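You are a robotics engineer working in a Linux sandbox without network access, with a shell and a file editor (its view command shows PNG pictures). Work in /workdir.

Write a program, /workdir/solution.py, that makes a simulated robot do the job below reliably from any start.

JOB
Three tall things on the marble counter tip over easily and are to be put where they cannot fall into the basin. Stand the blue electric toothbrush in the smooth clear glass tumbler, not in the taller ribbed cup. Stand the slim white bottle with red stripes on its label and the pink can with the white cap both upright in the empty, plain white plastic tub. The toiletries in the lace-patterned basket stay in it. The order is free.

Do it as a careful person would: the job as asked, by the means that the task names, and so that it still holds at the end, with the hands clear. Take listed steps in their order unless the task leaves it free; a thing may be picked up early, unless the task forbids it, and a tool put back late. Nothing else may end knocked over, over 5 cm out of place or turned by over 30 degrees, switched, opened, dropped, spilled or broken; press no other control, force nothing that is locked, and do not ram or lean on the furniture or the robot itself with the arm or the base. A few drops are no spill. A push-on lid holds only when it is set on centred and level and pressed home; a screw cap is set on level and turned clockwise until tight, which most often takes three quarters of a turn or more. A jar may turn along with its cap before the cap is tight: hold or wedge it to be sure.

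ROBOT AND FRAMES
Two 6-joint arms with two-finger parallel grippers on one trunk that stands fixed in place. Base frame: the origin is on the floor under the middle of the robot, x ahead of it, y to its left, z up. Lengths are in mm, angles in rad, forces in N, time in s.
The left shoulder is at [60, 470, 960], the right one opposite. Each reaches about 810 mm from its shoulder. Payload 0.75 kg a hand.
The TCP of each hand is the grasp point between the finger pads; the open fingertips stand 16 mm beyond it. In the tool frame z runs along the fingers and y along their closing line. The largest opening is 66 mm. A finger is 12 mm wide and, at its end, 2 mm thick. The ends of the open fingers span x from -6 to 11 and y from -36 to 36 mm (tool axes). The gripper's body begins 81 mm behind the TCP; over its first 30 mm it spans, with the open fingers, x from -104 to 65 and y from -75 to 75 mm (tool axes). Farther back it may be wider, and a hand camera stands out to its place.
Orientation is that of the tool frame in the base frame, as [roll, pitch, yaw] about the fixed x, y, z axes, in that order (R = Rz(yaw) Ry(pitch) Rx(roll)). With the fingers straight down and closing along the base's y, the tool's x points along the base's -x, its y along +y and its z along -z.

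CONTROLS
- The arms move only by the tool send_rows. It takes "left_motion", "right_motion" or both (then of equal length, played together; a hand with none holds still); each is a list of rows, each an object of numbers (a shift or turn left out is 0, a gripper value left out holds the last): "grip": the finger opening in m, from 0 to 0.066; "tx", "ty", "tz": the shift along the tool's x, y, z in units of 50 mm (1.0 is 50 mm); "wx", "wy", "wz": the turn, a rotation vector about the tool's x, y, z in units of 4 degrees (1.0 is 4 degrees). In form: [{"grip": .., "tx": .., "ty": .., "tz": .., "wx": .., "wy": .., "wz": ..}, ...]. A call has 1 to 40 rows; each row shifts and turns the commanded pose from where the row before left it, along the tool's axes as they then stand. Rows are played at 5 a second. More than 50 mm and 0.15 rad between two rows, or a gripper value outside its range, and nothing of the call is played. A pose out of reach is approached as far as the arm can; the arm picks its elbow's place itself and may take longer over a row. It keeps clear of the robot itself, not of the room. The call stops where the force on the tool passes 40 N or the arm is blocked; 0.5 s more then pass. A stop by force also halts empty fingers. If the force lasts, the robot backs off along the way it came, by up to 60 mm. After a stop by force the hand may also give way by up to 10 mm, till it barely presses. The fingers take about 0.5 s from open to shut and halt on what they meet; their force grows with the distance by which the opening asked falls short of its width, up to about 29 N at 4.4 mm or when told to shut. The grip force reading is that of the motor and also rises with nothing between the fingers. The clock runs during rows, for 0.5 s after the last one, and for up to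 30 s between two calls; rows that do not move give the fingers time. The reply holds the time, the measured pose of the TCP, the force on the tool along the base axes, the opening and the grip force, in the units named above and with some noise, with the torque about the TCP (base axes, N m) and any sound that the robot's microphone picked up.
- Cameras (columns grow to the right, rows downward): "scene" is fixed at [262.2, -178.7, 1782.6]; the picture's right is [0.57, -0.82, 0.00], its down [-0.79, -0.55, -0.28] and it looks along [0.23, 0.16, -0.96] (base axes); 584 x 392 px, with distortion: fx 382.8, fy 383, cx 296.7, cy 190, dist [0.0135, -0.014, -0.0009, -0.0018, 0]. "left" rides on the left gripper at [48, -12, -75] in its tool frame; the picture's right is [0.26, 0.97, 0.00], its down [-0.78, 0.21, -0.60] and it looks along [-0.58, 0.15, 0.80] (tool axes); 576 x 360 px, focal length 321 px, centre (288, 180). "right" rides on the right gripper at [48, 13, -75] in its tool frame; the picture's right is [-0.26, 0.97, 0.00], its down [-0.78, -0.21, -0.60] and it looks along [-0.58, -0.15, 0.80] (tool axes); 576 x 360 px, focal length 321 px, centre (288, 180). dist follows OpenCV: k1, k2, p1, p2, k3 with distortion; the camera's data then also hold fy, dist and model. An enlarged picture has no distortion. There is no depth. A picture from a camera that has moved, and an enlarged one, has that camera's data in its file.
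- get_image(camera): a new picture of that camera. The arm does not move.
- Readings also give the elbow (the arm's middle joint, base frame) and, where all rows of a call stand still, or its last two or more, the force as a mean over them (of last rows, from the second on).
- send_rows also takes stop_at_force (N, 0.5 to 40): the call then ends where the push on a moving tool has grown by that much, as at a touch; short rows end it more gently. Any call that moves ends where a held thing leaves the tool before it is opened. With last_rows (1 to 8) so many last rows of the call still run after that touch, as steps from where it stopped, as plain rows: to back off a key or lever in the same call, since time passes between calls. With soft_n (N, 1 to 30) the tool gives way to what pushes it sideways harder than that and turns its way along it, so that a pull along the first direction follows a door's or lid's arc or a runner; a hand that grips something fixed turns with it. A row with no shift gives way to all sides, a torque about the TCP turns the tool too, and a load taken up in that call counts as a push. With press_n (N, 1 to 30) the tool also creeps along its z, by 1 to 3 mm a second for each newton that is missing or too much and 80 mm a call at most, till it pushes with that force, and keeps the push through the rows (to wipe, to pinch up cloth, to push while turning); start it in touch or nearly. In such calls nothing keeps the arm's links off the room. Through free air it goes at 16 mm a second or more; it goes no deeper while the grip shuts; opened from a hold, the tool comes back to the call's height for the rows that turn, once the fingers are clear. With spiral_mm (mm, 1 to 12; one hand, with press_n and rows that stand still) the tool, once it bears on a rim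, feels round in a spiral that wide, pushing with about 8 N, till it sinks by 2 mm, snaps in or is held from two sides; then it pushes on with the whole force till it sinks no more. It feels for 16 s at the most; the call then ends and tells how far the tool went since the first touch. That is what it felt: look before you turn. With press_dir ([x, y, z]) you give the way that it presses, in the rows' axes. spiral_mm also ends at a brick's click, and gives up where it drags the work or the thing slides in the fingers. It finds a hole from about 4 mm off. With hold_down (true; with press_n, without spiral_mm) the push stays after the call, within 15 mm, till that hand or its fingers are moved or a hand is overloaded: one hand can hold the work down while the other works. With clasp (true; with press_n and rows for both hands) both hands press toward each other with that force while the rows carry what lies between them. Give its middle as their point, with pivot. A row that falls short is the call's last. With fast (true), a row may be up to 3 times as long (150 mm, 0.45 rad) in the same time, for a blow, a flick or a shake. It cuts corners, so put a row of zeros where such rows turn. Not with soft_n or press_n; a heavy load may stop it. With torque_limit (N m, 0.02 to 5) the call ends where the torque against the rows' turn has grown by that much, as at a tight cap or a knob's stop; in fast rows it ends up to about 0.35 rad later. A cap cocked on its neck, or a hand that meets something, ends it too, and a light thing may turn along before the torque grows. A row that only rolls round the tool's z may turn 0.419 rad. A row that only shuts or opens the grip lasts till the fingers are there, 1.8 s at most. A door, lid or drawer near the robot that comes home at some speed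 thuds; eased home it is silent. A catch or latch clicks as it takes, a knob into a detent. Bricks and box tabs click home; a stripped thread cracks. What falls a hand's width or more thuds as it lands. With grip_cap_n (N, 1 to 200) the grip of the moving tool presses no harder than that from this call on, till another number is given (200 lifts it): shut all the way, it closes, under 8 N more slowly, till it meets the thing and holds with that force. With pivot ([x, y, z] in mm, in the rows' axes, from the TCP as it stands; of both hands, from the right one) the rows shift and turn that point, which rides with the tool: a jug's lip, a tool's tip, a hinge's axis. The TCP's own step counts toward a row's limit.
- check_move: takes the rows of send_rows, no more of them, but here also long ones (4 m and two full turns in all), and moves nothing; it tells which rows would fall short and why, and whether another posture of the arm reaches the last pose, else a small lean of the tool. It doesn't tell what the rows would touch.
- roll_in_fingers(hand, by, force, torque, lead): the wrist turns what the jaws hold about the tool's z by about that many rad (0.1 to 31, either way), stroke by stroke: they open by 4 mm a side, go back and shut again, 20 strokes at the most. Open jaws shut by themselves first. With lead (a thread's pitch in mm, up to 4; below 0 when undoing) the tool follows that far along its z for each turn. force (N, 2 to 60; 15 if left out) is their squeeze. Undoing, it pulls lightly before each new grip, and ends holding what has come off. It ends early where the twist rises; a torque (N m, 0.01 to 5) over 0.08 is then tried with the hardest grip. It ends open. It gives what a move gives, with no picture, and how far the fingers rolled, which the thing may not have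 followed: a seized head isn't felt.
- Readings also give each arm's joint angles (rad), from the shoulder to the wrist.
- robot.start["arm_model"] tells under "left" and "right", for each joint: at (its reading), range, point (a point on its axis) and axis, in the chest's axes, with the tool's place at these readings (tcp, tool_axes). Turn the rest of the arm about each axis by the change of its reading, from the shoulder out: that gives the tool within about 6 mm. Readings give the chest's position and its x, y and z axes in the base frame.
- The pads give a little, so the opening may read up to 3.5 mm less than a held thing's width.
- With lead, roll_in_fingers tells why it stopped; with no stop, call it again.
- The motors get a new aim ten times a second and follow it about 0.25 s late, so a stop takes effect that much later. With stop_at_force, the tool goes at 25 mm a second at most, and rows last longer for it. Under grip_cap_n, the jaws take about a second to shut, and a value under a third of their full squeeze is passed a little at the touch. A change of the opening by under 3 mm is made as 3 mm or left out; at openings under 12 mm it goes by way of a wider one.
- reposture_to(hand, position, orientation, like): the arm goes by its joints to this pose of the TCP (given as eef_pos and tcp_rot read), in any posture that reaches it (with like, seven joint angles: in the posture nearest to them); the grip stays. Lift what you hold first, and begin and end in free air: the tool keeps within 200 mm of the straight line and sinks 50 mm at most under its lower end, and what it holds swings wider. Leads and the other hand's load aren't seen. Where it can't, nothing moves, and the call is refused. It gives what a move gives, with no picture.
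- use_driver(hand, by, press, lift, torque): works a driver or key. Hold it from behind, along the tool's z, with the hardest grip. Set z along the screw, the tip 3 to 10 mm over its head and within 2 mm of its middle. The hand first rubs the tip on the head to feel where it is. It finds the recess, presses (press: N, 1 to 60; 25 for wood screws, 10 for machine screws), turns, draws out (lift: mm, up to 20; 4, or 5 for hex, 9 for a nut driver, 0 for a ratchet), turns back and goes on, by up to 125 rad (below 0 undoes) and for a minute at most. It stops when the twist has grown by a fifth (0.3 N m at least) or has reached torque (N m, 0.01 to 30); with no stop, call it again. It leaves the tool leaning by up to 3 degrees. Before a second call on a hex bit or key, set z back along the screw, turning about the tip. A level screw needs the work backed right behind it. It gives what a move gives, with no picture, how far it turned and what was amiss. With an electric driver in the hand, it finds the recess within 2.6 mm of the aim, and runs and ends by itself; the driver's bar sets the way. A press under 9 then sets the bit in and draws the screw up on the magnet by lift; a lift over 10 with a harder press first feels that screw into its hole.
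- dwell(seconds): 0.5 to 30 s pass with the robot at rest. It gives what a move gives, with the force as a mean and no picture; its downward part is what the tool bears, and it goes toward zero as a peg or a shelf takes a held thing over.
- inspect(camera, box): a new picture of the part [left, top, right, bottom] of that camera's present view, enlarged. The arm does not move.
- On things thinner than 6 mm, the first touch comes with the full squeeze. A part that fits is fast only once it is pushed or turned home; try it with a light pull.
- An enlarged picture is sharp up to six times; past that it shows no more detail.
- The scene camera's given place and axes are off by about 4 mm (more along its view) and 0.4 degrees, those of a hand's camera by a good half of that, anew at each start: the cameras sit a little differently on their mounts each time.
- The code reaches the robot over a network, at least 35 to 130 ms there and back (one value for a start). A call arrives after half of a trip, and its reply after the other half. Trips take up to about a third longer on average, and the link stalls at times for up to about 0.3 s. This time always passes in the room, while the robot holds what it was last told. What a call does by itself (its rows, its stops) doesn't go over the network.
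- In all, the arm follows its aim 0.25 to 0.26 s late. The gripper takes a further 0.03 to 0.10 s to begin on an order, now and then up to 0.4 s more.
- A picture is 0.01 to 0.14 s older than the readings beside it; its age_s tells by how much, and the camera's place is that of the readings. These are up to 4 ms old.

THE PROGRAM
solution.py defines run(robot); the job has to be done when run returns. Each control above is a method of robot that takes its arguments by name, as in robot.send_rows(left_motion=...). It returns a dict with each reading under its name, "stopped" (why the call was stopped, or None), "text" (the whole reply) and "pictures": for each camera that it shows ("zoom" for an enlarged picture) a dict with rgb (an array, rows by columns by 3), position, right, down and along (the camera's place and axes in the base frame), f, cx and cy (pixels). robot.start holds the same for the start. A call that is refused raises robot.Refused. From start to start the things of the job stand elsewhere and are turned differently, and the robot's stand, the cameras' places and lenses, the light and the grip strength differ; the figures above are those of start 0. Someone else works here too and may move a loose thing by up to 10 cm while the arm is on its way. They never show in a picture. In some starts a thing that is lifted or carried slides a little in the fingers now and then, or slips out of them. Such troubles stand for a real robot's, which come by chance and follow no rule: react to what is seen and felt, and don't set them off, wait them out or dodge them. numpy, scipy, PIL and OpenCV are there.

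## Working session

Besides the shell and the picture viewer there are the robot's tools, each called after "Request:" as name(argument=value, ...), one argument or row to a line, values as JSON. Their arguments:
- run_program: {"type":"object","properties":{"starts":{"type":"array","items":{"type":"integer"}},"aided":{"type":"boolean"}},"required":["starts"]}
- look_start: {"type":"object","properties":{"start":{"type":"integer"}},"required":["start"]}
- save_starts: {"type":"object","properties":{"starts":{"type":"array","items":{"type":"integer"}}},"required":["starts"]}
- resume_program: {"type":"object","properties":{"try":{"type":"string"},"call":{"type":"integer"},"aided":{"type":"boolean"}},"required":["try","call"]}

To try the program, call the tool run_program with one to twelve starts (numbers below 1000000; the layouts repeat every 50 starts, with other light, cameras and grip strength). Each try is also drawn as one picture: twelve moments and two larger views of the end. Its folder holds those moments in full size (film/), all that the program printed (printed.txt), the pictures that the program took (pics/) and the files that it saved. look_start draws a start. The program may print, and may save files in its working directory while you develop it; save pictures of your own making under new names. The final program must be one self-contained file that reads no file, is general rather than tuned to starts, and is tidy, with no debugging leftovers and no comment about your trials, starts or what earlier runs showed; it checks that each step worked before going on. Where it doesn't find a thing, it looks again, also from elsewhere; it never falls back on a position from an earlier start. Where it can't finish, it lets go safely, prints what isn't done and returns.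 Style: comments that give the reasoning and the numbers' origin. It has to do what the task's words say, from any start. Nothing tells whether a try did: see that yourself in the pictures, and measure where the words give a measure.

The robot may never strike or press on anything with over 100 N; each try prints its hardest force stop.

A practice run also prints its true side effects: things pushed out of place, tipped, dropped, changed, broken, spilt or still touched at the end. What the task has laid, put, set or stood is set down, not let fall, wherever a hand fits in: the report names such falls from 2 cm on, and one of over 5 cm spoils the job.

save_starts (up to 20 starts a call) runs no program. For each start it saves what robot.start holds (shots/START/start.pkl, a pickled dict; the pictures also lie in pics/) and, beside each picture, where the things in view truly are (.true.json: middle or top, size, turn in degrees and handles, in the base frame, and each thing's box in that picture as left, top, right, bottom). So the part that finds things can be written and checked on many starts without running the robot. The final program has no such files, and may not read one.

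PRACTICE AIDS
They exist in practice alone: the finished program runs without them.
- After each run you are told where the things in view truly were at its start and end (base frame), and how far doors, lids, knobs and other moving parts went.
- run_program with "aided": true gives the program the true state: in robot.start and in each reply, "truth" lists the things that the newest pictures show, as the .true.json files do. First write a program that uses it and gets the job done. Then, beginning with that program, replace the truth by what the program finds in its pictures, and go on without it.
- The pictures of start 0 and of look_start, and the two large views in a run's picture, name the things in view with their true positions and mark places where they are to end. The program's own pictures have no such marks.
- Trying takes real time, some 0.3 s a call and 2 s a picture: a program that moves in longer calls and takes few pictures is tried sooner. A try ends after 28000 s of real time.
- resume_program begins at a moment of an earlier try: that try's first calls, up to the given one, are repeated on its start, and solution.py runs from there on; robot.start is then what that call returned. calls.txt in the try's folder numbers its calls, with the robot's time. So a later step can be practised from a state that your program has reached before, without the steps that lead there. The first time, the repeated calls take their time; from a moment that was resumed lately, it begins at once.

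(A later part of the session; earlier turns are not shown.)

Request:
run_program(
  starts=[1,2,3,4,5,6,7,8,9,10,15,18],
  aided=true,
)

```text
start 1: the program ran to its end; ended at 123 s after 98 calls; force stops 0; side effects: none; picture: runs/007_start1/film.png
truly, at the start (base frame, mm): electric toothbrush middle [427.0, -193.0, 1002.0], turned -39.0 degrees; tooth glass top [554.0, -197.0, 907.0], turned -71.0 degrees; colour developer bottle middle [537.0, 179.0, 966.0], turned -51.0 degrees; white plastic tub top [475.0, -22.0, 899.0], turned -72.0 degrees; hair mousse can middle [680.0, -154.0, 985.0], turned 167.0 degrees; white plastic tub middle [475.0, -22.0, 934.0], turned -72.0 degrees; electric toothbrush head middle [419.0, -203.0, 1103.0], turned to -0.0 degrees (shut 0.0, open 360.0); electric toothbrush button middle [415.0, -208.0, 985.0], slid to -0.0 (shut 0.0, open 4.0); tooth glass middle [554.0, -197.0, 941.0], turned -71.0 degrees; hair gel tube middle [712.0, 64.0, 1015.0], turned -135.0 degrees
truly, at the end (base frame, mm): electric toothbrush middle [551.0, -201.0, 1014.0], turned -46.0 degrees; colour developer bottle middle [497.0, 3.0, 970.0], turned -75.0 degrees; white plastic tub top [475.0, -22.0, 899.0], turned -72.0 degrees; hair mousse can middle [450.0, -47.0, 989.0], turned 166.0 degrees; electric toothbrush head middle [542.0, -209.0, 1115.0], turned to 0.0 degrees (shut 0.0, open 360.0); electric toothbrush button middle [537.0, -214.0, 997.0], slid to -0.0 (shut 0.0, open 4.0); white plastic tub middle [475.0, -22.0, 934.0], turned -72.0 degrees
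truly, parts that move: electric toothbrush head turns from 0 (shut) to 360 (open) degrees: -0 at the start, -0 to -0 on the way, 0 at the end; electric toothbrush button slides from 0 (shut) to 4 (open) mm: -0 at the start, -0 to -0 on the way, -0 at the end; basin hot tap turns from 0 (shut) to 180 (open) degrees: 0 at the start, 0 to 0 on the way, 0 at the end
se [ 429.3 -191.1 1057.4] [59.9 41.8 -0. ] aim-pose [ 1.3 -0.9 -7.5] w 10.1 F [-11.2  -4.   -0.2] ([431.0, -196.0, 1003.0], 2, [895.0, 1111.0])
  lift     pose [ 431.  -190.4 1079.8] [60.3 43.1  1. ] aim-pose [-0.4 -1.6  5.1] w 10.1 F [ -3.   -2.3 -11.4] ([431.0, -195.0, 1026.0], 3, [917.0, 1134.0])
  arrive   pose [ 552.3 -194.9 1175.1] [53.1 42.9  0.5] aim-pose [ 1.7 -2.1 -3.7] w 10.1 F [-20.7  -6.8 -13.7] ([550.0, -199.0, 1120.0], 3, [1012.0, 1229.0])
  hover    pose [ 552.3 -194.9 1175.1] [53.1 42.9  0.5] aim-pose [ 1.7 -2.1 -3.7] w 10.1 F [-20.7  -6.8 -13.7] ([550.0, -199.0, 1121.0], 3, [1012.0, 1229.0])
  hover    pose [ 552.3 -194.9 1175.1] [53.1 42.9  0.5] aim-pose [ 1.7 -2.1 -3.7] w 10.1 F [-20.7  -6.8 -13.7] ([551.0, -200.0, 1121.0], 3, [1012.0, 1229.0])
  d90      pose [ 561.3 -195.2 1147.7] [52.4 42.6  0.5] aim-pose [-5.6 -3.9  8. ] w 10.1 F [20.   7.2  9.2] ([560.0, -200.0, 1093.0], 3, [985.0, 1201.0])
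  d57      pose [ 554.7 -197.2 1122.6] [52.8 42.6  0.6] aim-pose [-6.3 -3.7 11.8] w 10.1 F [22.1  9.6  6.7] ([554.0, -202.0, 1068.0], 3, [960.0, 1176.0])
  d22      pose [ 553.4 -197.3 1091.2] [52.6 41.8 -0. ] aim-pose [-5.7 -3.4 12. ] w 10.1 F [22.2  8.7  4.2] ([554.0, -202.0, 1037.0], 2, [929.0, 1145.0])
  d9       pose [ 553.  -197.5 1080.7] [52.5 41.5 -0.2] aim-pose [-4.7 -2.9  9.7] w 10.1 F [19.2  7.3  4.6] ([554.0, -202.0, 1026.0], 2, [918.0, 1134.0])
  d2       pose [ 553.2 -198.4 1078.1] [52.1 41.7 -0.3] aim-pose [-3.9 -1.5  3. ] w 10.1 F [15.9  4.8  5. ] ([555.0, -204.0, 1023.0], 2, [915.0, 1131.0])
  down     pose [ 553.  -197.9 1075.5] [51.9 41.7 -0.4] aim-pose [-3.7 -2.   1.6] w 10.1 F [13.3  4.7  5.4] ([554.0, -203.0, 1021.0], 2, [913.0, 1129.0])
  down     pose [ 552.3 -198.1 1070.7] [51.8 41.8 -0.4] aim-pose [-3.  -1.8  2.4] w 10.1 F [14.   4.5  3.7] ([554.0, -203.0, 1016.0], 2, [908.0, 1124.0])
  down     pose [ 552.3 -198.1 1070.7] [51.8 41.8 -0.4] aim-pose [-3.  -1.8  2.4] w 10.1 F [14.   4.5  3.7] ([554.0, -203.0, 1016.0], 2, [908.0, 1124.0])
  open     pose [ 551.7 -197.2 1070.8] [52.1 41.6 -0.3] aim-pose [-2.4 -2.7  2.3] w 65.5 F [0.1 0.4 0.7] ([551.0, -201.0, 1014.0], 0, [907.0, 1122.0])
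  back     pose [ 512.8 -252.1 1104.7] [52.1 41.5 -0.3] aim-pose [-6.1 -3.3  3.3] w 65.5 F [17.3  6.   4.3] ([551.0, -201.0, 1014.0], 0, [907.0, 1122.0])
END {'brush': ([551.0, -201.0, 1014.0], 0), 'bottle': ([497.0, 3.0, 970.0], 0), 'can': ([450.0, -47.0, 989.0], 0), 'tub': ([475.0, -22.0, 934.0], 0), 'glass': ([554.0, -197.0, 941.0], 0)}

start 2: the program crashed; ended at 10 s after 8 calls; force stops 0; side effects: none; picture: runs/007_start2/film.png
truly, at the start (base frame, mm): electric toothbrush middle [484.0, -145.0, 1002.0], turned 158.0 degrees; tooth glass top [596.0, -186.0, 907.0], turned 178.0 degrees; colour developer bottle middle [522.0, 149.0, 966.0], turned -61.0 degrees; white plastic tub top [443.0, -32.0, 899.0], turned -175.0 degrees; hair mousse can middle [617.0, 90.0, 985.0], turned -42.0 degrees; white plastic tub middle [443.0, -32.0, 934.0], turned -175.0 degrees; electric toothbrush head middle [488.0, -134.0, 1103.0], turned to -0.0 degrees (shut 0.0, open 360.0); hair gel tube middle [712.0, 64.0, 1015.0], turned -135.0 degrees
truly, at the end (base frame, mm): electric toothbrush middle [484.0, -145.0, 1002.0], turned 158.0 degrees; tooth glass top [596.0, -186.0, 907.0], turned 178.0 degrees; colour developer bottle middle [522.0, 149.0, 966.0], turned -61.0 degrees; white plastic tub top [443.0, -32.0, 899.0], turned -175.0 degrees; hair mousse can middle [617.0, 90.0, 985.0], turned -42.0 degrees; electric toothbrush head middle [488.0, -134.0, 1103.0], turned to -0.0 degrees (shut 0.0, open 360.0); electric toothbrush button middle [491.0, -127.0, 985.0], slid to -0.0 (shut 0.0, open 4.0); white plastic tub middle [443.0, -32.0, 934.0], turned -175.0 degrees
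truly, parts that move: electric toothbrush head turns from 0 (shut) to 360 (open) degrees: -0 at the start, -0 to -0 on the way, -0 at the end; electric toothbrush button slides from 0 (shut) to 4 (open) mm: -0 at the start, -0 to -0 on the way, -0 at the end
Traceback (most recent call last):
  File "solution.py", line 603, in run
    th=things(); j=plan(todo,room,th)[0]; a=arms[j.side]; n=j.name; h=HOME[n]
  File "solution.py", line 590, in things
    x=robot.T[k]; o[k]=Thing(k,np.array([*x['centre'][:2],x['foot_top_z'][0]]),UP,np.radians(x['yaw']) if k=='tub' else 0.)
      ~~~~~~~^^^
KeyError: 'glass'

During handling of the above exception, another exception occurred:

Traceback (most recent call last):
  File "solution.py", line 645, in run
    print('END',{k:(robot.T[k]['centre'],robot.T[k]['tilt']) for k in NAMES.values()})
                    ~~~~~~~^^^
KeyError: 'glass'

start 3: the program ran to its end; ended at 121 s after 98 calls; force stops 0; side effects: none; picture: runs/007_start3/film.png
truly, at the start (base frame, mm): electric toothbrush middle [501.0, -188.0, 1002.0], turned 62.0 degrees; tooth glass top [594.0, -190.0, 907.0], turned 47.0 degrees; colour developer bottle middle [603.0, 161.0, 966.0], turned -61.0 degrees; white plastic tub top [479.0, -26.0, 899.0], turned -27.0 degrees; hair mousse can middle [650.0, -74.0, 985.0], turned 89.0 degrees; white plastic tub middle [479.0, -26.0, 934.0], turned -27.0 degrees; washing machine half load key middle [181.0, -779.0, 768.0], slid to -0.0 (shut 0.0, open 4.0); electric toothbrush head middle [512.0, -194.0, 1103.0], turned to -0.0 degrees (shut 0.0, open 360.0); hair gel tube middle [712.0, 64.0, 1015.0], turned -135.0 degrees; tooth glass middle [594.0, -190.0, 941.0], turned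 47.0 degrees; deodorant stick middle [714.0, 143.0, 985.0], turned -110.0 degrees
truly, at the end (base frame, mm): electric toothbrush middle [593.0, -191.0, 1014.0], turned 55.0 degrees; colour developer bottle middle [505.0, 6.0, 970.0], turned -91.0 degrees; white plastic tub top [479.0, -26.0, 899.0], turned -27.0 degrees; hair mousse can middle [455.0, -47.0, 989.0], turned 111.0 degrees; white plastic tub middle [479.0, -26.0, 934.0], turned -27.0 degrees
truly, parts that move: washing machine half load key slides from 0 (shut) to 4 (open) mm: -0 at the start, -0 to -0 on the way, -0 at the end; electric toothbrush head turns from 0 (shut) to 360 (open) degrees: -0 at the start, -0 to -0 on the way, -0 at the end; electric toothbrush button slides from 0 (shut) to 4 (open) mm: -0 at the start, -0 to -0 on the way, -0 at the end; basin hot tap turns from 0 (shut) to 180 (open) degrees: 0 at the start, 0 to 0 on the way, 0 at the end; basin plug rod slides from 0 (shut) to 20 (open) mm: -0 at the start, -0 to -0 on the way, -0 at the end; basin plug slides from 0 (shut) to 8 (open) mm: 8 at the start, 8 to 8 on the way, 8 at the end
se [ 501.7 -186.4 1056.7] [59.7 35.6 -0.2] aim-pose [ 1.2 -0.2 -8. ] w 10.3 F [-6.  -3.9  0.4] ([505.0, -190.0, 1003.0], 2, [895.0, 1111.0])
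  lift     pose [ 503.3 -185.9 1075.5] [60.3 37.1  0.7] aim-pose [-0.4 -0.7  8.2] w 10.3 F [ -5.2  -1.7 -10.5] ([504.0, -189.0, 1023.0], 3, [914.0, 1131.0])
  arrive   pose [ 591.5 -189.1 1174.7] [53.4 36.6  0.7] aim-pose [ 2.5 -0.9 -4. ] w 10.3 F [-24.6  -7.9 -14.7] ([591.0, -190.0, 1123.0], 3, [1015.0, 1231.0])
  hover    pose [ 591.5 -189.1 1174.7] [53.4 36.6  0.7] aim-pose [ 2.5 -0.9 -4. ] w 10.3 F [-24.6  -7.9 -14.7] ([591.0, -189.0, 1123.0], 3, [1015.0, 1231.0])
  hover    pose [ 591.5 -189.1 1174.7] [53.4 36.6  0.7] aim-pose [ 2.5 -0.9 -4. ] w 10.3 F [-24.6  -7.9 -14.7] ([592.0, -189.0, 1123.0], 3, [1015.0, 1231.0])
  d90      pose [ 600.1 -188.9 1151.2] [52.2 36.4  0.2] aim-pose [-3.6 -2.   3.5] w 10.3 F [17.3  5.7  8.5] ([600.0, -190.0, 1099.0], 3, [991.0, 1208.0])
  d57      pose [ 595.9 -189.2 1114.2] [53.2 37.1  0.8] aim-pose [-5.5 -2.8 15. ] w 10.3 F [25.8  8.8  7. ] ([596.0, -192.0, 1062.0], 3, [954.0, 1171.0])
  d22      pose [ 594.5 -190.  1090.2] [52.4 35.6  0.2] aim-pose [-6.  -2.8 15.5] w 10.3 F [24.2  8.   3.9] ([596.0, -193.0, 1038.0], 3, [930.0, 1146.0])
  d9       pose [ 593.  -190.7 1080.8] [52.4 35.8 -0. ] aim-pose [-5.  -2.1 12.4] w 10.3 F [19.   6.3  0.4] ([595.0, -194.0, 1029.0], 2, [920.0, 1137.0])
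  d2       pose [ 592.7 -190.2 1075.7] [52.1 35.7 -0.5] aim-pose [-3.7 -1.9  7.4] w 10.3 F [18.5  5.6  4.2] ([595.0, -194.0, 1023.0], 2, [915.0, 1131.0])
  down     pose [ 591.5 -190.  1070.9] [52.3 35.8 -0.4] aim-pose [-2.5 -2.1  8.2] w 10.3 F [19.9  6.8  3.8] ([594.0, -194.0, 1018.0], 2, [910.0, 1127.0])
  down     pose [ 592.3 -190.1 1070.2] [52.2 35.5 -0.5] aim-pose [-3.3 -2.   4.9] w 10.3 F [16.9  5.2  3.9] ([595.0, -194.0, 1018.0], 2, [910.0, 1126.0])
  down     pose [ 592.3 -190.1 1070.2] [52.2 35.5 -0.5] aim-pose [-3.3 -2.   4.9] w 10.3 F [16.9  5.2  3.9] ([595.0, -194.0, 1018.0], 2, [910.0, 1126.0])
  open     pose [ 592.1 -189.8 1070.2] [52.3 35.4 -0.7] aim-pose [-3.1 -2.3  4.9] w 65.5 F [15.4  4.8  1.4] ([593.0, -191.0, 1014.0], 0, [907.0, 1122.0])
  back     pose [ 552.2 -246.1 1102. ] [52.4 35.3 -0.6] aim-pose [-6.6 -2.6  4.3] w 65.5 F [19.1  6.1  2.8] ([593.0, -191.0, 1014.0], 0, [907.0, 1122.0])
END {'brush': ([593.0, -191.0, 1014.0], 0), 'bottle': ([505.0, 6.0, 970.0], 0), 'can': ([455.0, -47.0, 989.0], 0), 'tub': ([479.0, -26.0, 934.0], 0), 'glass': ([594.0, -190.0, 941.0], 0)}

start 4: the program ran to its end; ended at 124 s after 98 calls; force stops 0; side effects: none; picture: runs/007_start4/film.png
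truly, at the start (base frame, mm): electric toothbrush middle [409.0, -206.0, 1002.0], turned -44.0 degrees; colour developer bottle middle [622.0, 191.0, 966.0], turned 95.0 degrees; white plastic tub top [454.0, -75.0, 899.0], turned 125.0 degrees; hair mousse can middle [696.0, -189.0, 985.0], turned -64.0 degrees; electric toothbrush head middle [401.0, -215.0, 1103.0], turned to -0.0 degrees (shut 0.0, open 360.0); electric toothbrush button middle [396.0, -220.0, 985.0], slid to -0.0 (shut 0.0, open 4.0); white plastic tub middle [454.0, -75.0, 934.0], turned 125.0 degrees; tooth glass middle [528.0, -238.0, 941.0], turned -168.0 degrees; hair gel tube middle [712.0, 14.0, 1015.0], turned -135.0 degrees; deodorant stick middle [714.0, 93.0, 985.0], turned -110.0 degrees
truly, at the end (base frame, mm): electric toothbrush middle [517.0, -242.0, 1014.0], turned -49.0 degrees; colour developer bottle middle [471.0, -52.0, 970.0], turned 36.0 degrees; hair mousse can middle [437.0, -102.0, 989.0], turned -56.0 degrees; electric toothbrush head middle [508.0, -250.0, 1115.0], turned to -9.1 degrees (shut 0.0, open 360.0); white plastic tub middle [454.0, -75.0, 934.0], turned 125.0 degrees; electric toothbrush button middle [502.0, -255.0, 997.0], slid to -0.0 (shut 0.0, open 4.0)
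truly, parts that move: electric toothbrush head turns from 0 (shut) to 360 (open) degrees: -0 at the start, -9.1 to -0 on the way, -9.1 at the end; electric toothbrush button slides from 0 (shut) to 4 (open) mm: -0 at the start, -0 to -0 on the way, -0 at the end; basin hot tap turns from 0 (shut) to 180 (open) degrees: 0 at the start, 0 to 0 on the way, 0 at the end; basin plug slides from 0 (shut) to 8 (open) mm: 8 at the start, 8 to 8 on the way, 8 at the end; basin plug rod slides from 0 (shut) to 20 (open) mm: -0 at the start, -0 to -0 on the way, -0 at the end; basin cold tap turns from 0 (shut) to 180 (open) degrees: 0 at the start, 0 to 0 on the way, 0 at the end
95.0, 1075.0])
  shut     pose [ 697.2 -187.6 1046.6] [59.7 17.9  0.1] aim-pose [-0.4  0.1 -0.3] w 43.0 F [-10.3  -3.1   0.5] ([695.0, -188.0, 985.0], 1, [895.0, 1076.0])
  lift     pose [ 698.2 -187.9 1076.3] [59.5 18.5  0.1] aim-pose [-1.4  0.4  5. ] w 43.0 F [-29.3  -6.5  -6.7] ([695.0, -189.0, 1015.0], 1, [924.0, 1106.0])
  arrive   pose [ 435.6 -103.4 1146.8] [67.8 18.4 -0.3] aim-pose [ 0.5 -0.  -0.2] w 43.0 F [ 0.7 -1.9  1.7] ([434.0, -104.0, 1088.0], 1, [997.0, 1178.0])
  hover    pose [ 435.6 -103.4 1146.8] [67.8 18.4 -0.3] aim-pose [ 0.5 -0.  -0.2] w 43.0 F [ 0.7 -1.9  1.7] ([434.0, -104.0, 1088.0], 1, [997.0, 1178.0])
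  hover    pose [ 435.6 -103.4 1146.8] [67.8 18.4 -0.3] aim-pose [ 0.5 -0.  -0.2] w 43.0 F [ 0.7 -1.9  1.7] ([434.0, -104.0, 1088.0], 1, [997.0, 1178.0])
  d84      pose [ 435.8 -103.6 1137.5] [67.3 17.8 -0.3] aim-pose [ 0.7  0.1 -3.1] w 43.0 F [ 2.2 -0.6  4.8] ([435.0, -104.0, 1079.0], 1, [988.0, 1169.0])
  d51      pose [ 435.4 -103.  1103.4] [67.5 17.8 -0.1] aim-pose [ 1.4 -0.3 -4.9] w 43.0 F [0.5 0.2 4.2] ([434.0, -102.0, 1045.0], 1, [954.0, 1135.0])
  d22      pose [ 437.3 -103.7 1072.2] [67.6 17.8 -0.1] aim-pose [ 0.2 -0.  -4.5] w 43.0 F [0.5 0.6 3.9] ([436.0, -102.0, 1014.0], 1, [923.0, 1105.0])
  d9       pose [ 436.  -104.3 1060.1] [67.4 18.   0.5] aim-pose [ 0.2  0.9 -5. ] w 43.0 F [ 2.  -0.8  4.5] ([435.0, -103.0, 1002.0], 1, [911.0, 1092.0])
  d2       pose [ 436.8 -102.3 1051.8] [67.4 18.2 -0. ] aim-pose [-0.5 -0.3 -4.2] w 43.0 F [ 1.2 -1.8  4.5] ([436.0, -101.0, 994.0], 1, [903.0, 1084.0])
  down     pose [ 436.2 -102.9 1047.7] [67.3 18.3 -0.1] aim-pose [ 0.1  0.3 -4.1] w 43.0 F [1.2 0.8 4.8] ([435.0, -102.0, 989.0], 1, [899.0, 1080.0])
  down     pose [ 436.9 -103.  1047.5] [67.1 18.   0.1] aim-pose [-0.6  0.4 -7.9] w 43.0 F [0.6 0.9 6.9] ([436.0, -102.0, 989.0], 1, [899.0, 1080.0])
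  down     pose [ 436.9 -103.  1047.5] [67.1 18.   0.1] aim-pose [-0.6  0.4 -7.9] w 43.0 F [0.6 0.9 6.9] ([436.0, -102.0, 989.0], 1, [899.0, 1080.0])
  open     pose [ 436.6 -103.4 1046.6] [67.3 18.3  0.2] aim-pose [-0.3  0.8 -7. ] w 66.0 F [-2.5 -1.6 -2.4] ([437.0, -102.0, 989.0], 0, [899.0, 1079.0])
  back     pose [ 411.2 -168.2 1052.5] [67.3 18.9  0.6] aim-pose [-3.3 -2.8  6.8] w 66.0 F [13.6  8.1 -2.9] ([437.0, -102.0, 989.0], 0, [899.0, 1079.0])
END {'brush': ([517.0, -242.0, 1014.0], 0), 'bottle': ([471.0, -52.0, 970.0], 0), 'can': ([437.0, -102.0, 989.0], 0), 'tub': ([454.0, -75.0, 934.0], 0), 'glass': ([528.0, -238.0, 941.0], 0)}

start 5: the program ran to its end; ended at 127 s after 98 calls; force stops 0; side effects: none; picture: runs/007_start5/film.png
truly, at the start (base frame, mm): electric toothbrush middle [495.0, -209.0, 1002.0], turned -50.0 degrees; tooth glass top [587.0, -181.0, 907.0], turned 98.0 degrees; colour developer bottle middle [575.0, 214.0, 966.0], turned 114.0 degrees; white plastic tub top [459.0, -9.0, 899.0], turned 4.0 degrees; hair mousse can middle [605.0, -53.0, 985.0], turned -25.0 degrees; white plastic tub middle [459.0, -9.0, 934.0], turned 4.0 degrees; electric toothbrush head middle [486.0, -217.0, 1103.0], turned to -0.0 degrees (shut 0.0, open 360.0); electric toothbrush button middle [480.0, -221.0, 985.0], slid to -0.0 (shut 0.0, open 4.0); hair gel tube middle [712.0, 64.0, 1015.0], turned -135.0 degrees; tooth glass middle [587.0, -181.0, 941.0], turned 98.0 degrees; deodorant stick middle [714.0, 143.0, 985.0], turned -110.0 degrees
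truly, at the end (base frame, mm): electric toothbrush middle [583.0, -184.0, 1014.0], turned -51.0 degrees; tooth glass top [587.0, -181.0, 907.0], turned 98.0 degrees; colour developer bottle middle [467.0, 30.0, 970.0], turned 84.0 degrees; hair mousse can middle [450.0, -39.0, 989.0], turned 4.0 degrees; white plastic tub middle [459.0, -9.0, 934.0], turned 4.0 degrees; electric toothbrush head middle [574.0, -191.0, 1115.0], turned to -1.7 degrees (shut 0.0, open 360.0)
truly, parts that move: electric toothbrush head turns from 0 (shut) to 360 (open) degrees: -0 at the start, -2.3 to -0 on the way, -1.7 at the end; electric toothbrush button slides from 0 (shut) to 4 (open) mm: -0 at the start, -0 to -0 on the way, -0 at the end
  shut     pose [ 496.7 -206.9 1057.7] [52.2 35.7 -0.4] aim-pose [  1.   -1.4 -10. ] w 8.6 F [-7.2 -1.8  0.3] ([497.0, -211.0, 1003.0], 1, [895.0, 1111.0])
  lift     pose [ 498.4 -206.3 1076.3] [52.6 37.1  0.5] aim-pose [-0.7 -2.   6.4] w 8.6 F [-3.7 -0.8 -9.3] ([496.0, -211.0, 1021.0], 3, [912.0, 1129.0])
  arrive   pose [ 586.9 -181.3 1177.6] [52.9 36.2  0.2] aim-pose [ 0.1  0.3 -5.9] w 8.4 F [-23.7  -8.4 -15.2] ([586.0, -187.0, 1121.0], 3, [1013.0, 1229.0])
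  hover    pose [ 586.9 -181.3 1177.6] [52.9 36.2  0.2] aim-pose [ 0.1  0.3 -5.9] w 8.4 F [-23.7  -8.4 -15.2] ([586.0, -187.0, 1121.0], 3, [1013.0, 1229.0])
  hover    pose [ 586.9 -181.3 1177.6] [52.9 36.2  0.2] aim-pose [ 0.1  0.3 -5.9] w 8.4 F [-23.7  -8.4 -15.2] ([586.0, -187.0, 1121.0], 3, [1013.0, 1229.0])
  d90      pose [ 592.5 -180.  1151.2] [52.8 36.9  0.9] aim-pose [-5.4 -0.7  2.6] w 8.4 F [16.7  6.1  8.4] ([590.0, -186.0, 1095.0], 3, [986.0, 1203.0])
  d57      pose [ 589.5 -180.1 1115.8] [52.6 36.9  0.7] aim-pose [-7.9 -1.6 13.5] w 8.4 F [26.3  8.1  7.1] ([587.0, -186.0, 1060.0], 3, [951.0, 1168.0])
  d22      pose [ 584.8 -179.2 1092.1] [53.  35.8 -0.1] aim-pose [-5.7 -3.4 13.1] w 8.4 F [23.6  7.9  4.3] ([584.0, -184.0, 1036.0], 2, [928.0, 1144.0])
  d9       pose [ 585.  -180.4 1082.8] [52.5 35.8 -0.3] aim-pose [-3.7 -4.   9. ] w 8.4 F [19.   7.4  3.6] ([584.0, -185.0, 1027.0], 2, [919.0, 1135.0])
  d2       pose [ 585.9 -181.4 1076.2] [52.2 35.4 -0.5] aim-pose [-2.6 -3.6  4.5] w 8.4 F [16.4  6.3  3.5] ([585.0, -186.0, 1020.0], 2, [912.0, 1128.0])
  down     pose [ 585.5 -181.6 1073.5] [52.2 35.3 -0.5] aim-pose [-2.2 -3.4  3.2] w 8.4 F [11.8  3.5  3.2] ([585.0, -186.0, 1018.0], 2, [909.0, 1126.0])
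  down     pose [ 586.1 -182.4 1071.4] [52.2 35.1 -0.6] aim-pose [-2.8 -2.6  1.3] w 8.4 F [13.1  5.7  4.5] ([586.0, -187.0, 1016.0], 2, [908.0, 1124.0])
  down     pose [ 586.1 -182.4 1071.4] [52.2 35.1 -0.6] aim-pose [-2.8 -2.6  1.3] w 8.4 F [13.1  5.7  4.5] ([586.0, -187.0, 1016.0], 2, [908.0, 1124.0])
  open     pose [ 586.7 -183.2 1070.4] [51.9 35.2 -0.5] aim-pose [-3.4 -1.8  2.3] w 65.9 F [ 7.3  2.7 -0.9] ([583.0, -184.0, 1014.0], 0, [907.0, 1122.0])
  back     pose [ 546.2 -238.5 1100.1] [51.9 35.3 -0.3] aim-pose [-6.3 -3.1  3.8] w 65.9 F [18.   6.2  2.7] ([583.0, -184.0, 1014.0], 0, [907.0, 1122.0])
END {'brush': ([583.0, -184.0, 1014.0], 0), 'bottle': ([467.0, 30.0, 970.0], 0), 'can': ([450.0, -39.0, 989.0], 0), 'tub': ([459.0, -9.0, 934.0], 0), 'glass': ([587.0, -181.0, 941.0], 0)}

start 6: the program ran to its end; ended at 148 s after 118 calls; force stops 1, the hardest at 40 N; side effects: none; picture: runs/007_start6/film.png
truly, at the start (base frame, mm): electric toothbrush middle [454.0, -95.0, 1002.0], turned -87.0 degrees; tooth glass top [564.0, -129.0, 907.0], turned -169.0 degrees; colour developer bottle middle [543.0, 316.0, 966.0], turned 39.0 degrees; white plastic tub top [463.0, 38.0, 899.0], turned -118.0 degrees; hair mousse can middle [684.0, -56.0, 985.0], turned -82.0 degrees; white plastic tub middle [463.0, 38.0, 934.0], turned -118.0 degrees; electric toothbrush head middle [442.0, -96.0, 1103.0], turned to -0.0 degrees (shut 0.0, open 360.0); electric toothbrush button middle [435.0, -96.0, 985.0], slid to -0.0 (shut 0.0, open 4.0); hair gel tube middle [712.0, 114.0, 1015.0], turned -135.0 degrees; deodorant stick middle [714.0, 193.0, 985.0], turned -110.0 degrees; tooth glass middle [564.0, -129.0, 941.0], turned -169.0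 degrees; dental floss card middle [719.0, 258.0, 968.0], turned -95.0 degrees
truly, at the end (base frame, mm): electric toothbrush middle [566.0, -130.0, 1014.0], turned -94.0 degrees; tooth glass top [564.0, -129.0, 907.0], turned -169.0 degrees; colour developer bottle middle [494.0, 36.0, 970.0], turned -39.0 degrees; hair mousse can middle [435.0, 42.0, 989.0], turned -110.0 degrees; white plastic tub middle [462.0, 38.0, 934.0], turned -118.0 degrees; electric toothbrush head middle [554.0, -129.0, 1115.0], turned to -0.0 degrees (shut 0.0, open 360.0); electric toothbrush button middle [547.0, -129.0, 997.0], slid to -0.0 (shut 0.0, open 4.0)
truly, parts that move: electric toothbrush head turns from 0 (shut) to 360 (open) degrees: -0 at the start, -0 to -0 on the way, -0 at the end; electric toothbrush button slides from 0 (shut) to 4 (open) mm: -0 at the start, -0 to -0 on the way, -0 at the end; basin hot tap turns from 0 (shut) to 180 (open) degrees: 0 at the start, 0 to 0 on the way, 0 at the end
, [895.0, 1110.0])
  shut     pose [ 455.   -93.9 1056.5] [14.9 30.2  0.2] aim-pose [ 0.6  2.1 -3.6] w 10.7 F [-5.2 -9.4 -0.4] ([454.0, -95.0, 1003.0], 0, [895.0, 1110.0])
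  lift     pose [ 456.4  -92.  1074.4] [14.4 31.5 -0.9] aim-pose [-0.8  0.2 13.5] w 10.7 F [-2.1 -3.7 -8.8] ([455.0, -94.0, 1021.0], 1, [913.0, 1129.0])
  arrive   pose [ 560.5 -131.4 1171.4] [ 7.3 29.8 -0.1] aim-pose [ 3.5  2.4 -0.9] w 10.7 F [-15.3 -13.5 -10.7] ([562.0, -132.0, 1119.0], 1, [1011.0, 1226.0])
  hover    pose [ 560.5 -131.4 1171.4] [ 7.3 29.8 -0.1] aim-pose [ 3.5  2.4 -0.9] w 10.7 F [-15.3 -13.5 -10.7] ([562.0, -132.0, 1119.0], 1, [1011.0, 1226.0])
  hover    pose [ 560.5 -131.4 1171.4] [ 7.3 29.8 -0.1] aim-pose [ 3.5  2.4 -0.9] w 10.7 F [-15.3 -13.5 -10.7] ([562.0, -132.0, 1119.0], 1, [1011.0, 1226.0])
  d90      pose [ 564.2 -127.8 1165.5] [ 7.9 29.2  0.6] aim-pose [ 3.3  1.2 -7.9] w 10.7 F [1.3 2.2 6.3] ([566.0, -128.0, 1113.0], 1, [1005.0, 1221.0])
  d57      pose [ 566.  -128.4 1124.5] [ 7.4 30.4 -0.1] aim-pose [ 1.3  0.6 -6.9] w 10.7 F [1.4 2.4 5.6] ([566.0, -129.0, 1072.0], 0, [964.0, 1179.0])
  d22      pose [ 565.5 -128.9 1087. ] [ 7.7 30.2  0.1] aim-pose [-0.2  0.5 -3.4] w 10.7 F [4.1 4.3 5.4] ([566.0, -130.0, 1034.0], 0, [926.0, 1141.0])
  d9       pose [ 564.8 -130.5 1076.7] [ 7.3 30.   0.2] aim-pose [-1.   2.  -2.6] w 10.7 F [4.8 4.4 4.2] ([565.0, -131.0, 1023.0], 0, [916.0, 1131.0])
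  d2       pose [ 563.9 -129.2 1073.7] [ 7.4 29.8  0.1] aim-pose [-0.9  2.2 -5.8] w 10.7 F [3.2 3.6 5. ] ([564.0, -130.0, 1020.0], 1, [913.0, 1128.0])
  down     pose [ 563.6 -129.4 1069.7] [ 7.6 29.7  0. ] aim-pose [-0.6  2.4 -5.8] w 10.7 F [2.8 2.5 4.5] ([564.0, -130.0, 1016.0], 1, [909.0, 1124.0])
  down     pose [ 563.8 -129.2 1068.2] [ 7.6 29.4  0.1] aim-pose [-0.8  2.2 -8.3] w 10.7 F [2.8 3.9 7.1] ([564.0, -130.0, 1015.0], 1, [907.0, 1122.0])
  down     pose [ 563.8 -129.2 1068.2] [ 7.6 29.4  0.1] aim-pose [-0.8  2.2 -8.3] w 10.7 F [2.8 3.9 7.1] ([564.0, -130.0, 1015.0], 1, [907.0, 1122.0])
  open     pose [ 564.2 -129.2 1068.6] [ 7.5 29.2 -0.1] aim-pose [-1.2  2.2 -8.7] w 65.9 F [0.4 0.5 0. ] ([566.0, -130.0, 1014.0], 0, [907.0, 1122.0])
  back     pose [ 494.6 -134.8 1076.2] [ 7.1 30.7 -1.5] aim-pose [-3.4 -1.7 11.1] w 65.9 F [13.1 14.4  0.4] ([566.0, -130.0, 1014.0], 0, [907.0, 1122.0])
END {'brush': ([566.0, -130.0, 1014.0], 0), 'bottle': ([494.0, 36.0, 970.0], 0), 'can': ([435.0, 42.0, 989.0], 0), 'tub': ([462.0, 38.0, 934.0], 0), 'glass': ([564.0, -129.0, 941.0], 0)}

start 7: the program crashed; ended at 11 s after 8 calls; force stops 0; side effects: none; picture: runs/007_start7/film.png
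truly, at the start (base frame, mm): electric toothbrush middle [470.0, -155.0, 1002.0], turned -79.0 degrees; tooth glass top [585.0, -153.0, 907.0], turned 45.0 degrees; colour developer bottle middle [603.0, 102.0, 966.0], turned -165.0 degrees; white plastic tub top [440.0, 22.0, 899.0], turned 93.0 degrees; hair mousse can middle [573.0, 2.0, 985.0], turned 162.0 degrees; white plastic tub middle [440.0, 22.0, 934.0], turned 93.0 degrees; electric toothbrush head middle [458.0, -157.0, 1103.0], turned to -0.0 degrees (shut 0.0, open 360.0); electric toothbrush button middle [451.0, -159.0, 985.0], slid to -0.0 (shut 0.0, open 4.0); hair colour box middle [635.0, -995.0, 972.0], turned -172.0 degrees
truly, at the end (base frame, mm): electric toothbrush middle [470.0, -155.0, 1002.0], turned -79.0 degrees; tooth glass top [585.0, -153.0, 907.0], turned 45.0 degrees; colour developer bottle middle [603.0, 102.0, 966.0], turned -165.0 degrees; white plastic tub top [440.0, 22.0, 899.0], turned 93.0 degrees; hair mousse can middle [573.0, 2.0, 985.0], turned 162.0 degrees; electric toothbrush head middle [458.0, -157.0, 1103.0], turned to -0.0 degrees (shut 0.0, open 360.0); electric toothbrush button middle [451.0, -159.0, 985.0], slid to -0.0 (shut 0.0, open 4.0); white plastic tub middle [440.0, 22.0, 934.0], turned 93.0 degrees
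truly, parts that move: electric toothbrush head turns from 0 (shut) to 360 (open) degrees: -0 at the start, -0 to -0 on the way, -0 at the end; electric toothbrush button slides from 0 (shut) to 4 (open) mm: -0 at the start, -0 to -0 on the way, -0 at the end
Traceback (most recent call last):
  File "solution.py", line 600, in run
    room=fixtures([0,dy]); todo=list(HOME)
                     ^^
UnboundLocalError: cannot access local variable 'dy' where it is not associated with a value

start 8: the program crashed; ended at 11 s after 8 calls; force stops 0; side effects: none; picture: runs/007_start8/film.png
truly, at the start (base frame, mm): electric toothbrush middle [432.0, -193.0, 1002.0], turned 5.0 degrees; tooth glass top [547.0, -199.0, 907.0], turned 21.0 degrees; colour developer bottle middle [604.0, 235.0, 966.0], turned -154.0 degrees; white plastic tub top [510.0, 14.0, 899.0], turned 65.0 degrees; hair mousse can middle [692.0, -87.0, 985.0], turned 133.0 degrees; white plastic tub middle [510.0, 14.0, 934.0], turned 65.0 degrees; electric toothbrush head middle [433.0, -205.0, 1103.0], turned to -0.0 degrees (shut 0.0, open 360.0); electric toothbrush button middle [433.0, -212.0, 985.0], slid to -0.0 (shut 0.0, open 4.0)
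truly, at the end (base frame, mm): electric toothbrush middle [432.0, -193.0, 1002.0], turned 5.0 degrees; tooth glass top [547.0, -199.0, 907.0], turned 21.0 degrees; colour developer bottle middle [604.0, 235.0, 966.0], turned -154.0 degrees; white plastic tub top [510.0, 14.0, 899.0], turned 65.0 degrees; hair mousse can middle [692.0, -87.0, 985.0], turned 133.0 degrees; electric toothbrush head middle [433.0, -205.0, 1103.0], turned to -0.0 degrees (shut 0.0, open 360.0); electric toothbrush button middle [433.0, -212.0, 985.0], slid to -0.0 (shut 0.0, open 4.0)
truly, parts that move: electric toothbrush head turns from 0 (shut) to 360 (open) degrees: -0 at the start, -0 to -0 on the way, -0 at the end; electric toothbrush button slides from 0 (shut) to 4 (open) mm: -0 at the start, -0 to -0 on the way, -0 at the end
Traceback (most recent call last):
  File "solution.py", line 600, in run
    room=fixtures([0,dy]); todo=list(HOME)
                     ^^
UnboundLocalError: cannot access local variable 'dy' where it is not associated with a value

start 9: the program crashed; ended at 9 s after 8 calls; force stops 0; side effects: none; picture: runs/007_start9/film.png
truly, at the start (base frame, mm): electric toothbrush middle [381.0, -55.0, 1002.0], turned 90.0 degrees; tooth glass top [571.0, -185.0, 907.0], turned 121.0 degrees; colour developer bottle middle [625.0, 108.0, 966.0], turned 101.0 degrees; white plastic tub top [510.0, -33.0, 899.0], turned -173.0 degrees; hair mousse can middle [698.0, -98.0, 985.0], turned 176.0 degrees; electric toothbrush head middle [393.0, -55.0, 1103.0], turned to -0.0 degrees (shut 0.0, open 360.0); white plastic tub middle [510.0, -33.0, 934.0], turned -173.0 degrees; tooth glass middle [571.0, -185.0, 941.0], turned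 121.0 degrees
truly, at the end (base frame, mm): electric toothbrush middle [381.0, -55.0, 1002.0], turned 90.0 degrees; colour developer bottle middle [625.0, 108.0, 966.0], turned 101.0 degrees; white plastic tub top [510.0, -33.0, 899.0], turned -173.0 degrees; hair mousse can middle [698.0, -98.0, 985.0], turned 176.0 degrees; electric toothbrush head middle [393.0, -55.0, 1103.0], turned to -0.0 degrees (shut 0.0, open 360.0)
truly, parts that move: electric toothbrush head turns from 0 (shut) to 360 (open) degrees: -0 at the start, -0 to -0 on the way, -0 at the end; electric toothbrush button slides from 0 (shut) to 4 (open) mm: -0 at the start, -0 to -0 on the way, -0 at the end
Traceback (most recent call last):
  File "solution.py", line 600, in run
    room=fixtures([0,dy]); todo=list(HOME)
                     ^^
UnboundLocalError: cannot access local variable 'dy' where it is not associated with a value

start 10: the program crashed; ended at 11 s after 8 calls; force stops 0; side effects: none; picture: runs/007_start10/film.png
truly, at the start (base frame, mm): electric toothbrush middle [464.0, -299.0, 1002.0], turned -52.0 degrees; tooth glass top [586.0, -276.0, 907.0], turned 0.0 degrees; colour developer bottle middle [536.0, 133.0, 966.0], turned -48.0 degrees; white plastic tub top [469.0, -150.0, 899.0], turned -1.0 degrees; hair mousse can middle [715.0, -178.0, 985.0], turned -105.0 degrees; white plastic tub middle [469.0, -150.0, 934.0], turned -1.0 degrees; washing machine power key middle [222.0, -879.0, 768.0], slid to -0.0 (shut 0.0, open 4.0); electric toothbrush head middle [455.0, -306.0, 1103.0], turned to -0.0 degrees (shut 0.0, open 360.0); electric toothbrush button middle [449.0, -311.0, 985.0], slid to -0.0 (shut 0.0, open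 4.0); deodorant stick middle [714.0, 43.0, 985.0], turned -110.0 degrees; hair gel tube middle [712.0, -36.0, 1015.0], turned -135.0 degrees
truly, at the end (base frame, mm): electric toothbrush middle [464.0, -299.0, 1002.0], turned -52.0 degrees; tooth glass top [586.0, -276.0, 907.0], turned 0.0 degrees; colour developer bottle middle [536.0, 133.0, 966.0], turned -48.0 degrees; white plastic tub top [469.0, -150.0, 899.0], turned -1.0 degrees; hair mousse can middle [715.0, -178.0, 985.0], turned -105.0 degrees; electric toothbrush head middle [455.0, -306.0, 1103.0], turned to -0.0 degrees (shut 0.0, open 360.0); electric toothbrush button middle [449.0, -311.0, 985.0], slid to -0.0 (shut 0.0, open 4.0); white plastic tub middle [469.0, -150.0, 934.0], turned -1.0 degrees
truly, parts that move: washing machine power key slides from 0 (shut) to 4 (open) mm: -0 at the start, -0 to -0 on the way, -0 at the end; electric toothbrush head turns from 0 (shut) to 360 (open) degrees: -0 at the start, -0 to -0 on the way, -0 at the end; electric toothbrush button slides from 0 (shut) to 4 (open) mm: -0 at the start, -0 to -0 on the way, -0 at the end
Traceback (most recent call last):
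  File "solution.py", line 603, in run
    th=things(); j=plan(todo,room,th)[0]; a=arms[j.side]; n=j.name; h=HOME[n]
  File "solution.py", line 590, in things
    x=robot.T[k]; o[k]=Thing(k,np.array([*x['centre'][:2],x['foot_top_z'][0]]),UP,np.radians(x['yaw']) if k=='tub' else 0.)
      ~~~~~~~^^^
KeyError: 'glass'

During handling of the above exception, another exception occurred:

Traceback (most recent call last):
  File "solution.py", line 645, in run
    print('END',{k:(robot.T[k]['centre'],robot.T[k]['tilt']) for k in NAMES.values()})
                    ~~~~~~~^^^
KeyError: 'glass'

start 15: the program crashed; ended at 11 s after 8 calls; force stops 0; side effects: none; picture: runs/007_start15/film.png
truly, at the start (base frame, mm): electric toothbrush middle [497.0, -159.0, 1002.0], turned -156.0 degrees; tooth glass top [594.0, -184.0, 907.0], turned 146.0 degrees; colour developer bottle middle [595.0, 217.0, 966.0], turned -113.0 degrees; white plastic tub top [500.0, 18.0, 899.0], turned 139.0 degrees; hair mousse can middle [635.0, -60.0, 985.0], turned -163.0 degrees; white plastic tub middle [500.0, 18.0, 934.0], turned 139.0 degrees; electric toothbrush head middle [492.0, -148.0, 1103.0], turned to -0.0 degrees (shut 0.0, open 360.0); electric toothbrush button middle [489.0, -142.0, 985.0], slid to -0.0 (shut 0.0, open 4.0)
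truly, at the end (base frame, mm): electric toothbrush middle [497.0, -159.0, 1002.0], turned -156.0 degrees; tooth glass top [594.0, -184.0, 907.0], turned 146.0 degrees; colour developer bottle middle [595.0, 217.0, 966.0], turned -113.0 degrees; white plastic tub top [500.0, 18.0, 899.0], turned 139.0 degrees; hair mousse can middle [635.0, -60.0, 985.0], turned -163.0 degrees; electric toothbrush head middle [492.0, -148.0, 1103.0], turned to -0.0 degrees (shut 0.0, open 360.0); electric toothbrush button middle [489.0, -142.0, 985.0], slid to -0.0 (shut 0.0, open 4.0)
truly, parts that move: electric toothbrush head turns from 0 (shut) to 360 (open) degrees: -0 at the start, -0 to -0 on the way, -0 at the end; electric toothbrush button slides from 0 (shut) to 4 (open) mm: -0 at the start, -0 to -0 on the way, -0 at the end
Traceback (most recent call last):
  File "solution.py", line 600, in run
    room=fixtures([0,dy]); todo=list(HOME)
                     ^^
UnboundLocalError: cannot access local variable 'dy' where it is not associated with a value

start 18: the program ran to its end; ended at 142 s after 118 calls; force stops 1, the hardest at 40 N; side effects: none; picture: runs/007_start18/film.png
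truly, at the start (base frame, mm): electric toothbrush middle [526.0, -219.0, 1002.0], turned 87.0 degrees; tooth glass top [599.0, -245.0, 907.0], turned 1.0 degrees; colour developer bottle middle [548.0, 102.0, 966.0], turned 126.0 degrees; hair mousse can middle [706.0, -152.0, 985.0], turned -77.0 degrees; electric toothbrush head middle [538.0, -220.0, 1103.0], turned to 0.0 degrees (shut 0.0, open 360.0); electric toothbrush button middle [545.0, -220.0, 985.0], slid to -0.0 (shut 0.0, open 4.0); white plastic tub middle [482.0, -105.0, 934.0], turned 97.0 degrees; tooth glass middle [599.0, -245.0, 941.0], turned 1.0 degrees; hair gel tube middle [712.0, -36.0, 1015.0], turned -135.0 degrees
truly, at the end (base frame, mm): electric toothbrush middle [599.0, -243.0, 1014.0], turned 80.0 degrees; colour developer bottle middle [508.0, -91.0, 970.0], turned 81.0 degrees; hair mousse can middle [452.0, -122.0, 989.0], turned -80.0 degrees; white plastic tub middle [482.0, -105.0, 934.0], turned 97.0 degrees
truly, parts that move: electric toothbrush head turns from 0 (shut) to 360 (open) degrees: 0 at the start, 0 to 0 on the way, -0 at the end; electric toothbrush button slides from 0 (shut) to 4 (open) mm: -0 at the start, -0 to -0 on the way, -0 at the end
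ose [ 528.2 -219.3 1057.3] [59.5 36.4 -0.2] aim-pose [ 0.7  3.4 -3.2] w 10.6 F [-6.  -4.  -0.4] ([528.0, -220.0, 1003.0], 1, [895.0, 1111.0])
  lift     pose [ 529.9 -219.  1077.7] [60.1 37.6  0.9] aim-pose [-1.   3.1 11.4] w 10.6 F [ -5.   -1.2 -10. ] ([529.0, -220.0, 1023.0], 3, [915.0, 1131.0])
  arrive   pose [ 594.6 -248.4 1172.1] [52.8 35.9 -0.1] aim-pose [ 4.4  3.4 -0.8] w 10.6 F [-20.   -3.9 -11.4] ([594.0, -248.0, 1118.0], 2, [1010.0, 1226.0])
  hover    pose [ 594.6 -248.4 1172.1] [52.8 35.9 -0.1] aim-pose [ 4.4  3.4 -0.8] w 10.6 F [-20.   -3.9 -11.4] ([595.0, -248.0, 1118.0], 2, [1010.0, 1226.0])
  hover    pose [ 594.6 -248.4 1172.1] [52.8 35.9 -0.1] aim-pose [ 4.4  3.4 -0.8] w 10.6 F [-20.   -3.9 -11.4] ([595.0, -248.0, 1118.0], 2, [1010.0, 1226.0])
  d90      pose [ 601.2 -247.2 1165.9] [52.1 35.4 -0.5] aim-pose [ 2.2  5.6 -7.4] w 10.6 F [2.8 0.2 5.4] ([602.0, -247.0, 1111.0], 2, [1003.0, 1219.0])
  d57      pose [ 602.9 -242.8 1115.5] [52.6 36.8  0.5] aim-pose [-1.7  3.4  3.4] w 10.6 F [6.2 1.  2.6] ([602.0, -243.0, 1061.0], 2, [953.0, 1169.0])
  d22      pose [ 599.7 -242.5 1079.2] [53.1 36.9  1.3] aim-pose [-2.4  0.9 15.5] w 10.6 F [22.3  4.5  3.3] ([599.0, -243.0, 1025.0], 3, [917.0, 1133.0])
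  d9       pose [ 599.1 -243.9 1078. ] [52.7 36.1  0.2] aim-pose [-2.5 -0.2 15.8] w 10.6 F [21.5  4.7  1.9] ([599.0, -244.0, 1024.0], 2, [915.0, 1132.0])
  d2       pose [ 599.3 -244.5 1074.6] [52.6 35.9 -0.2] aim-pose [-2.8 -0.7 12.5] w 10.6 F [19.3  3.7  1.9] ([600.0, -245.0, 1020.0], 2, [912.0, 1128.0])
  down     pose [ 598.8 -245.1 1069.9] [52.5 35.7 -0.3] aim-pose [-2.3 -0.1 13.2] w 10.6 F [19.5  4.7  1.5] ([600.0, -246.0, 1015.0], 2, [907.0, 1123.0])
  down     pose [ 599.2 -245.2 1069.3] [52.5 35.4 -0.3] aim-pose [-2.7 -0.   9.8] w 10.6 F [20.8  4.   4.5] ([600.0, -246.0, 1015.0], 2, [907.0, 1123.0])
  down     pose [ 599.2 -245.2 1069.3] [52.5 35.4 -0.3] aim-pose [-2.7 -0.   9.8] w 10.6 F [20.8  4.   4.5] ([600.0, -246.0, 1015.0], 2, [907.0, 1123.0])
  open     pose [ 599.2 -245.5 1068.8] [52.3 35.3 -0.6] aim-pose [-2.7  0.3 10.3] w 66.0 F [11.3  3.   0.2] ([599.0, -243.0, 1014.0], 0, [907.0, 1122.0])
  back     pose [ 556.9 -302.8 1101.9] [52.1 34.8 -0.8] aim-pose [-3.8  1.   8.4] w 66.0 F [17.8  2.8  3.4] ([599.0, -243.0, 1014.0], 0, [907.0, 1122.0])
END {'brush': ([599.0, -243.0, 1014.0], 0), 'bottle': ([508.0, -91.0, 970.0], 0), 'can': ([452.0, -122.0, 989.0], 0), 'tub': ([482.0, -105.0, 934.0], 0), 'glass': ([599.0, -245.0, 941.0], 0)}
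```

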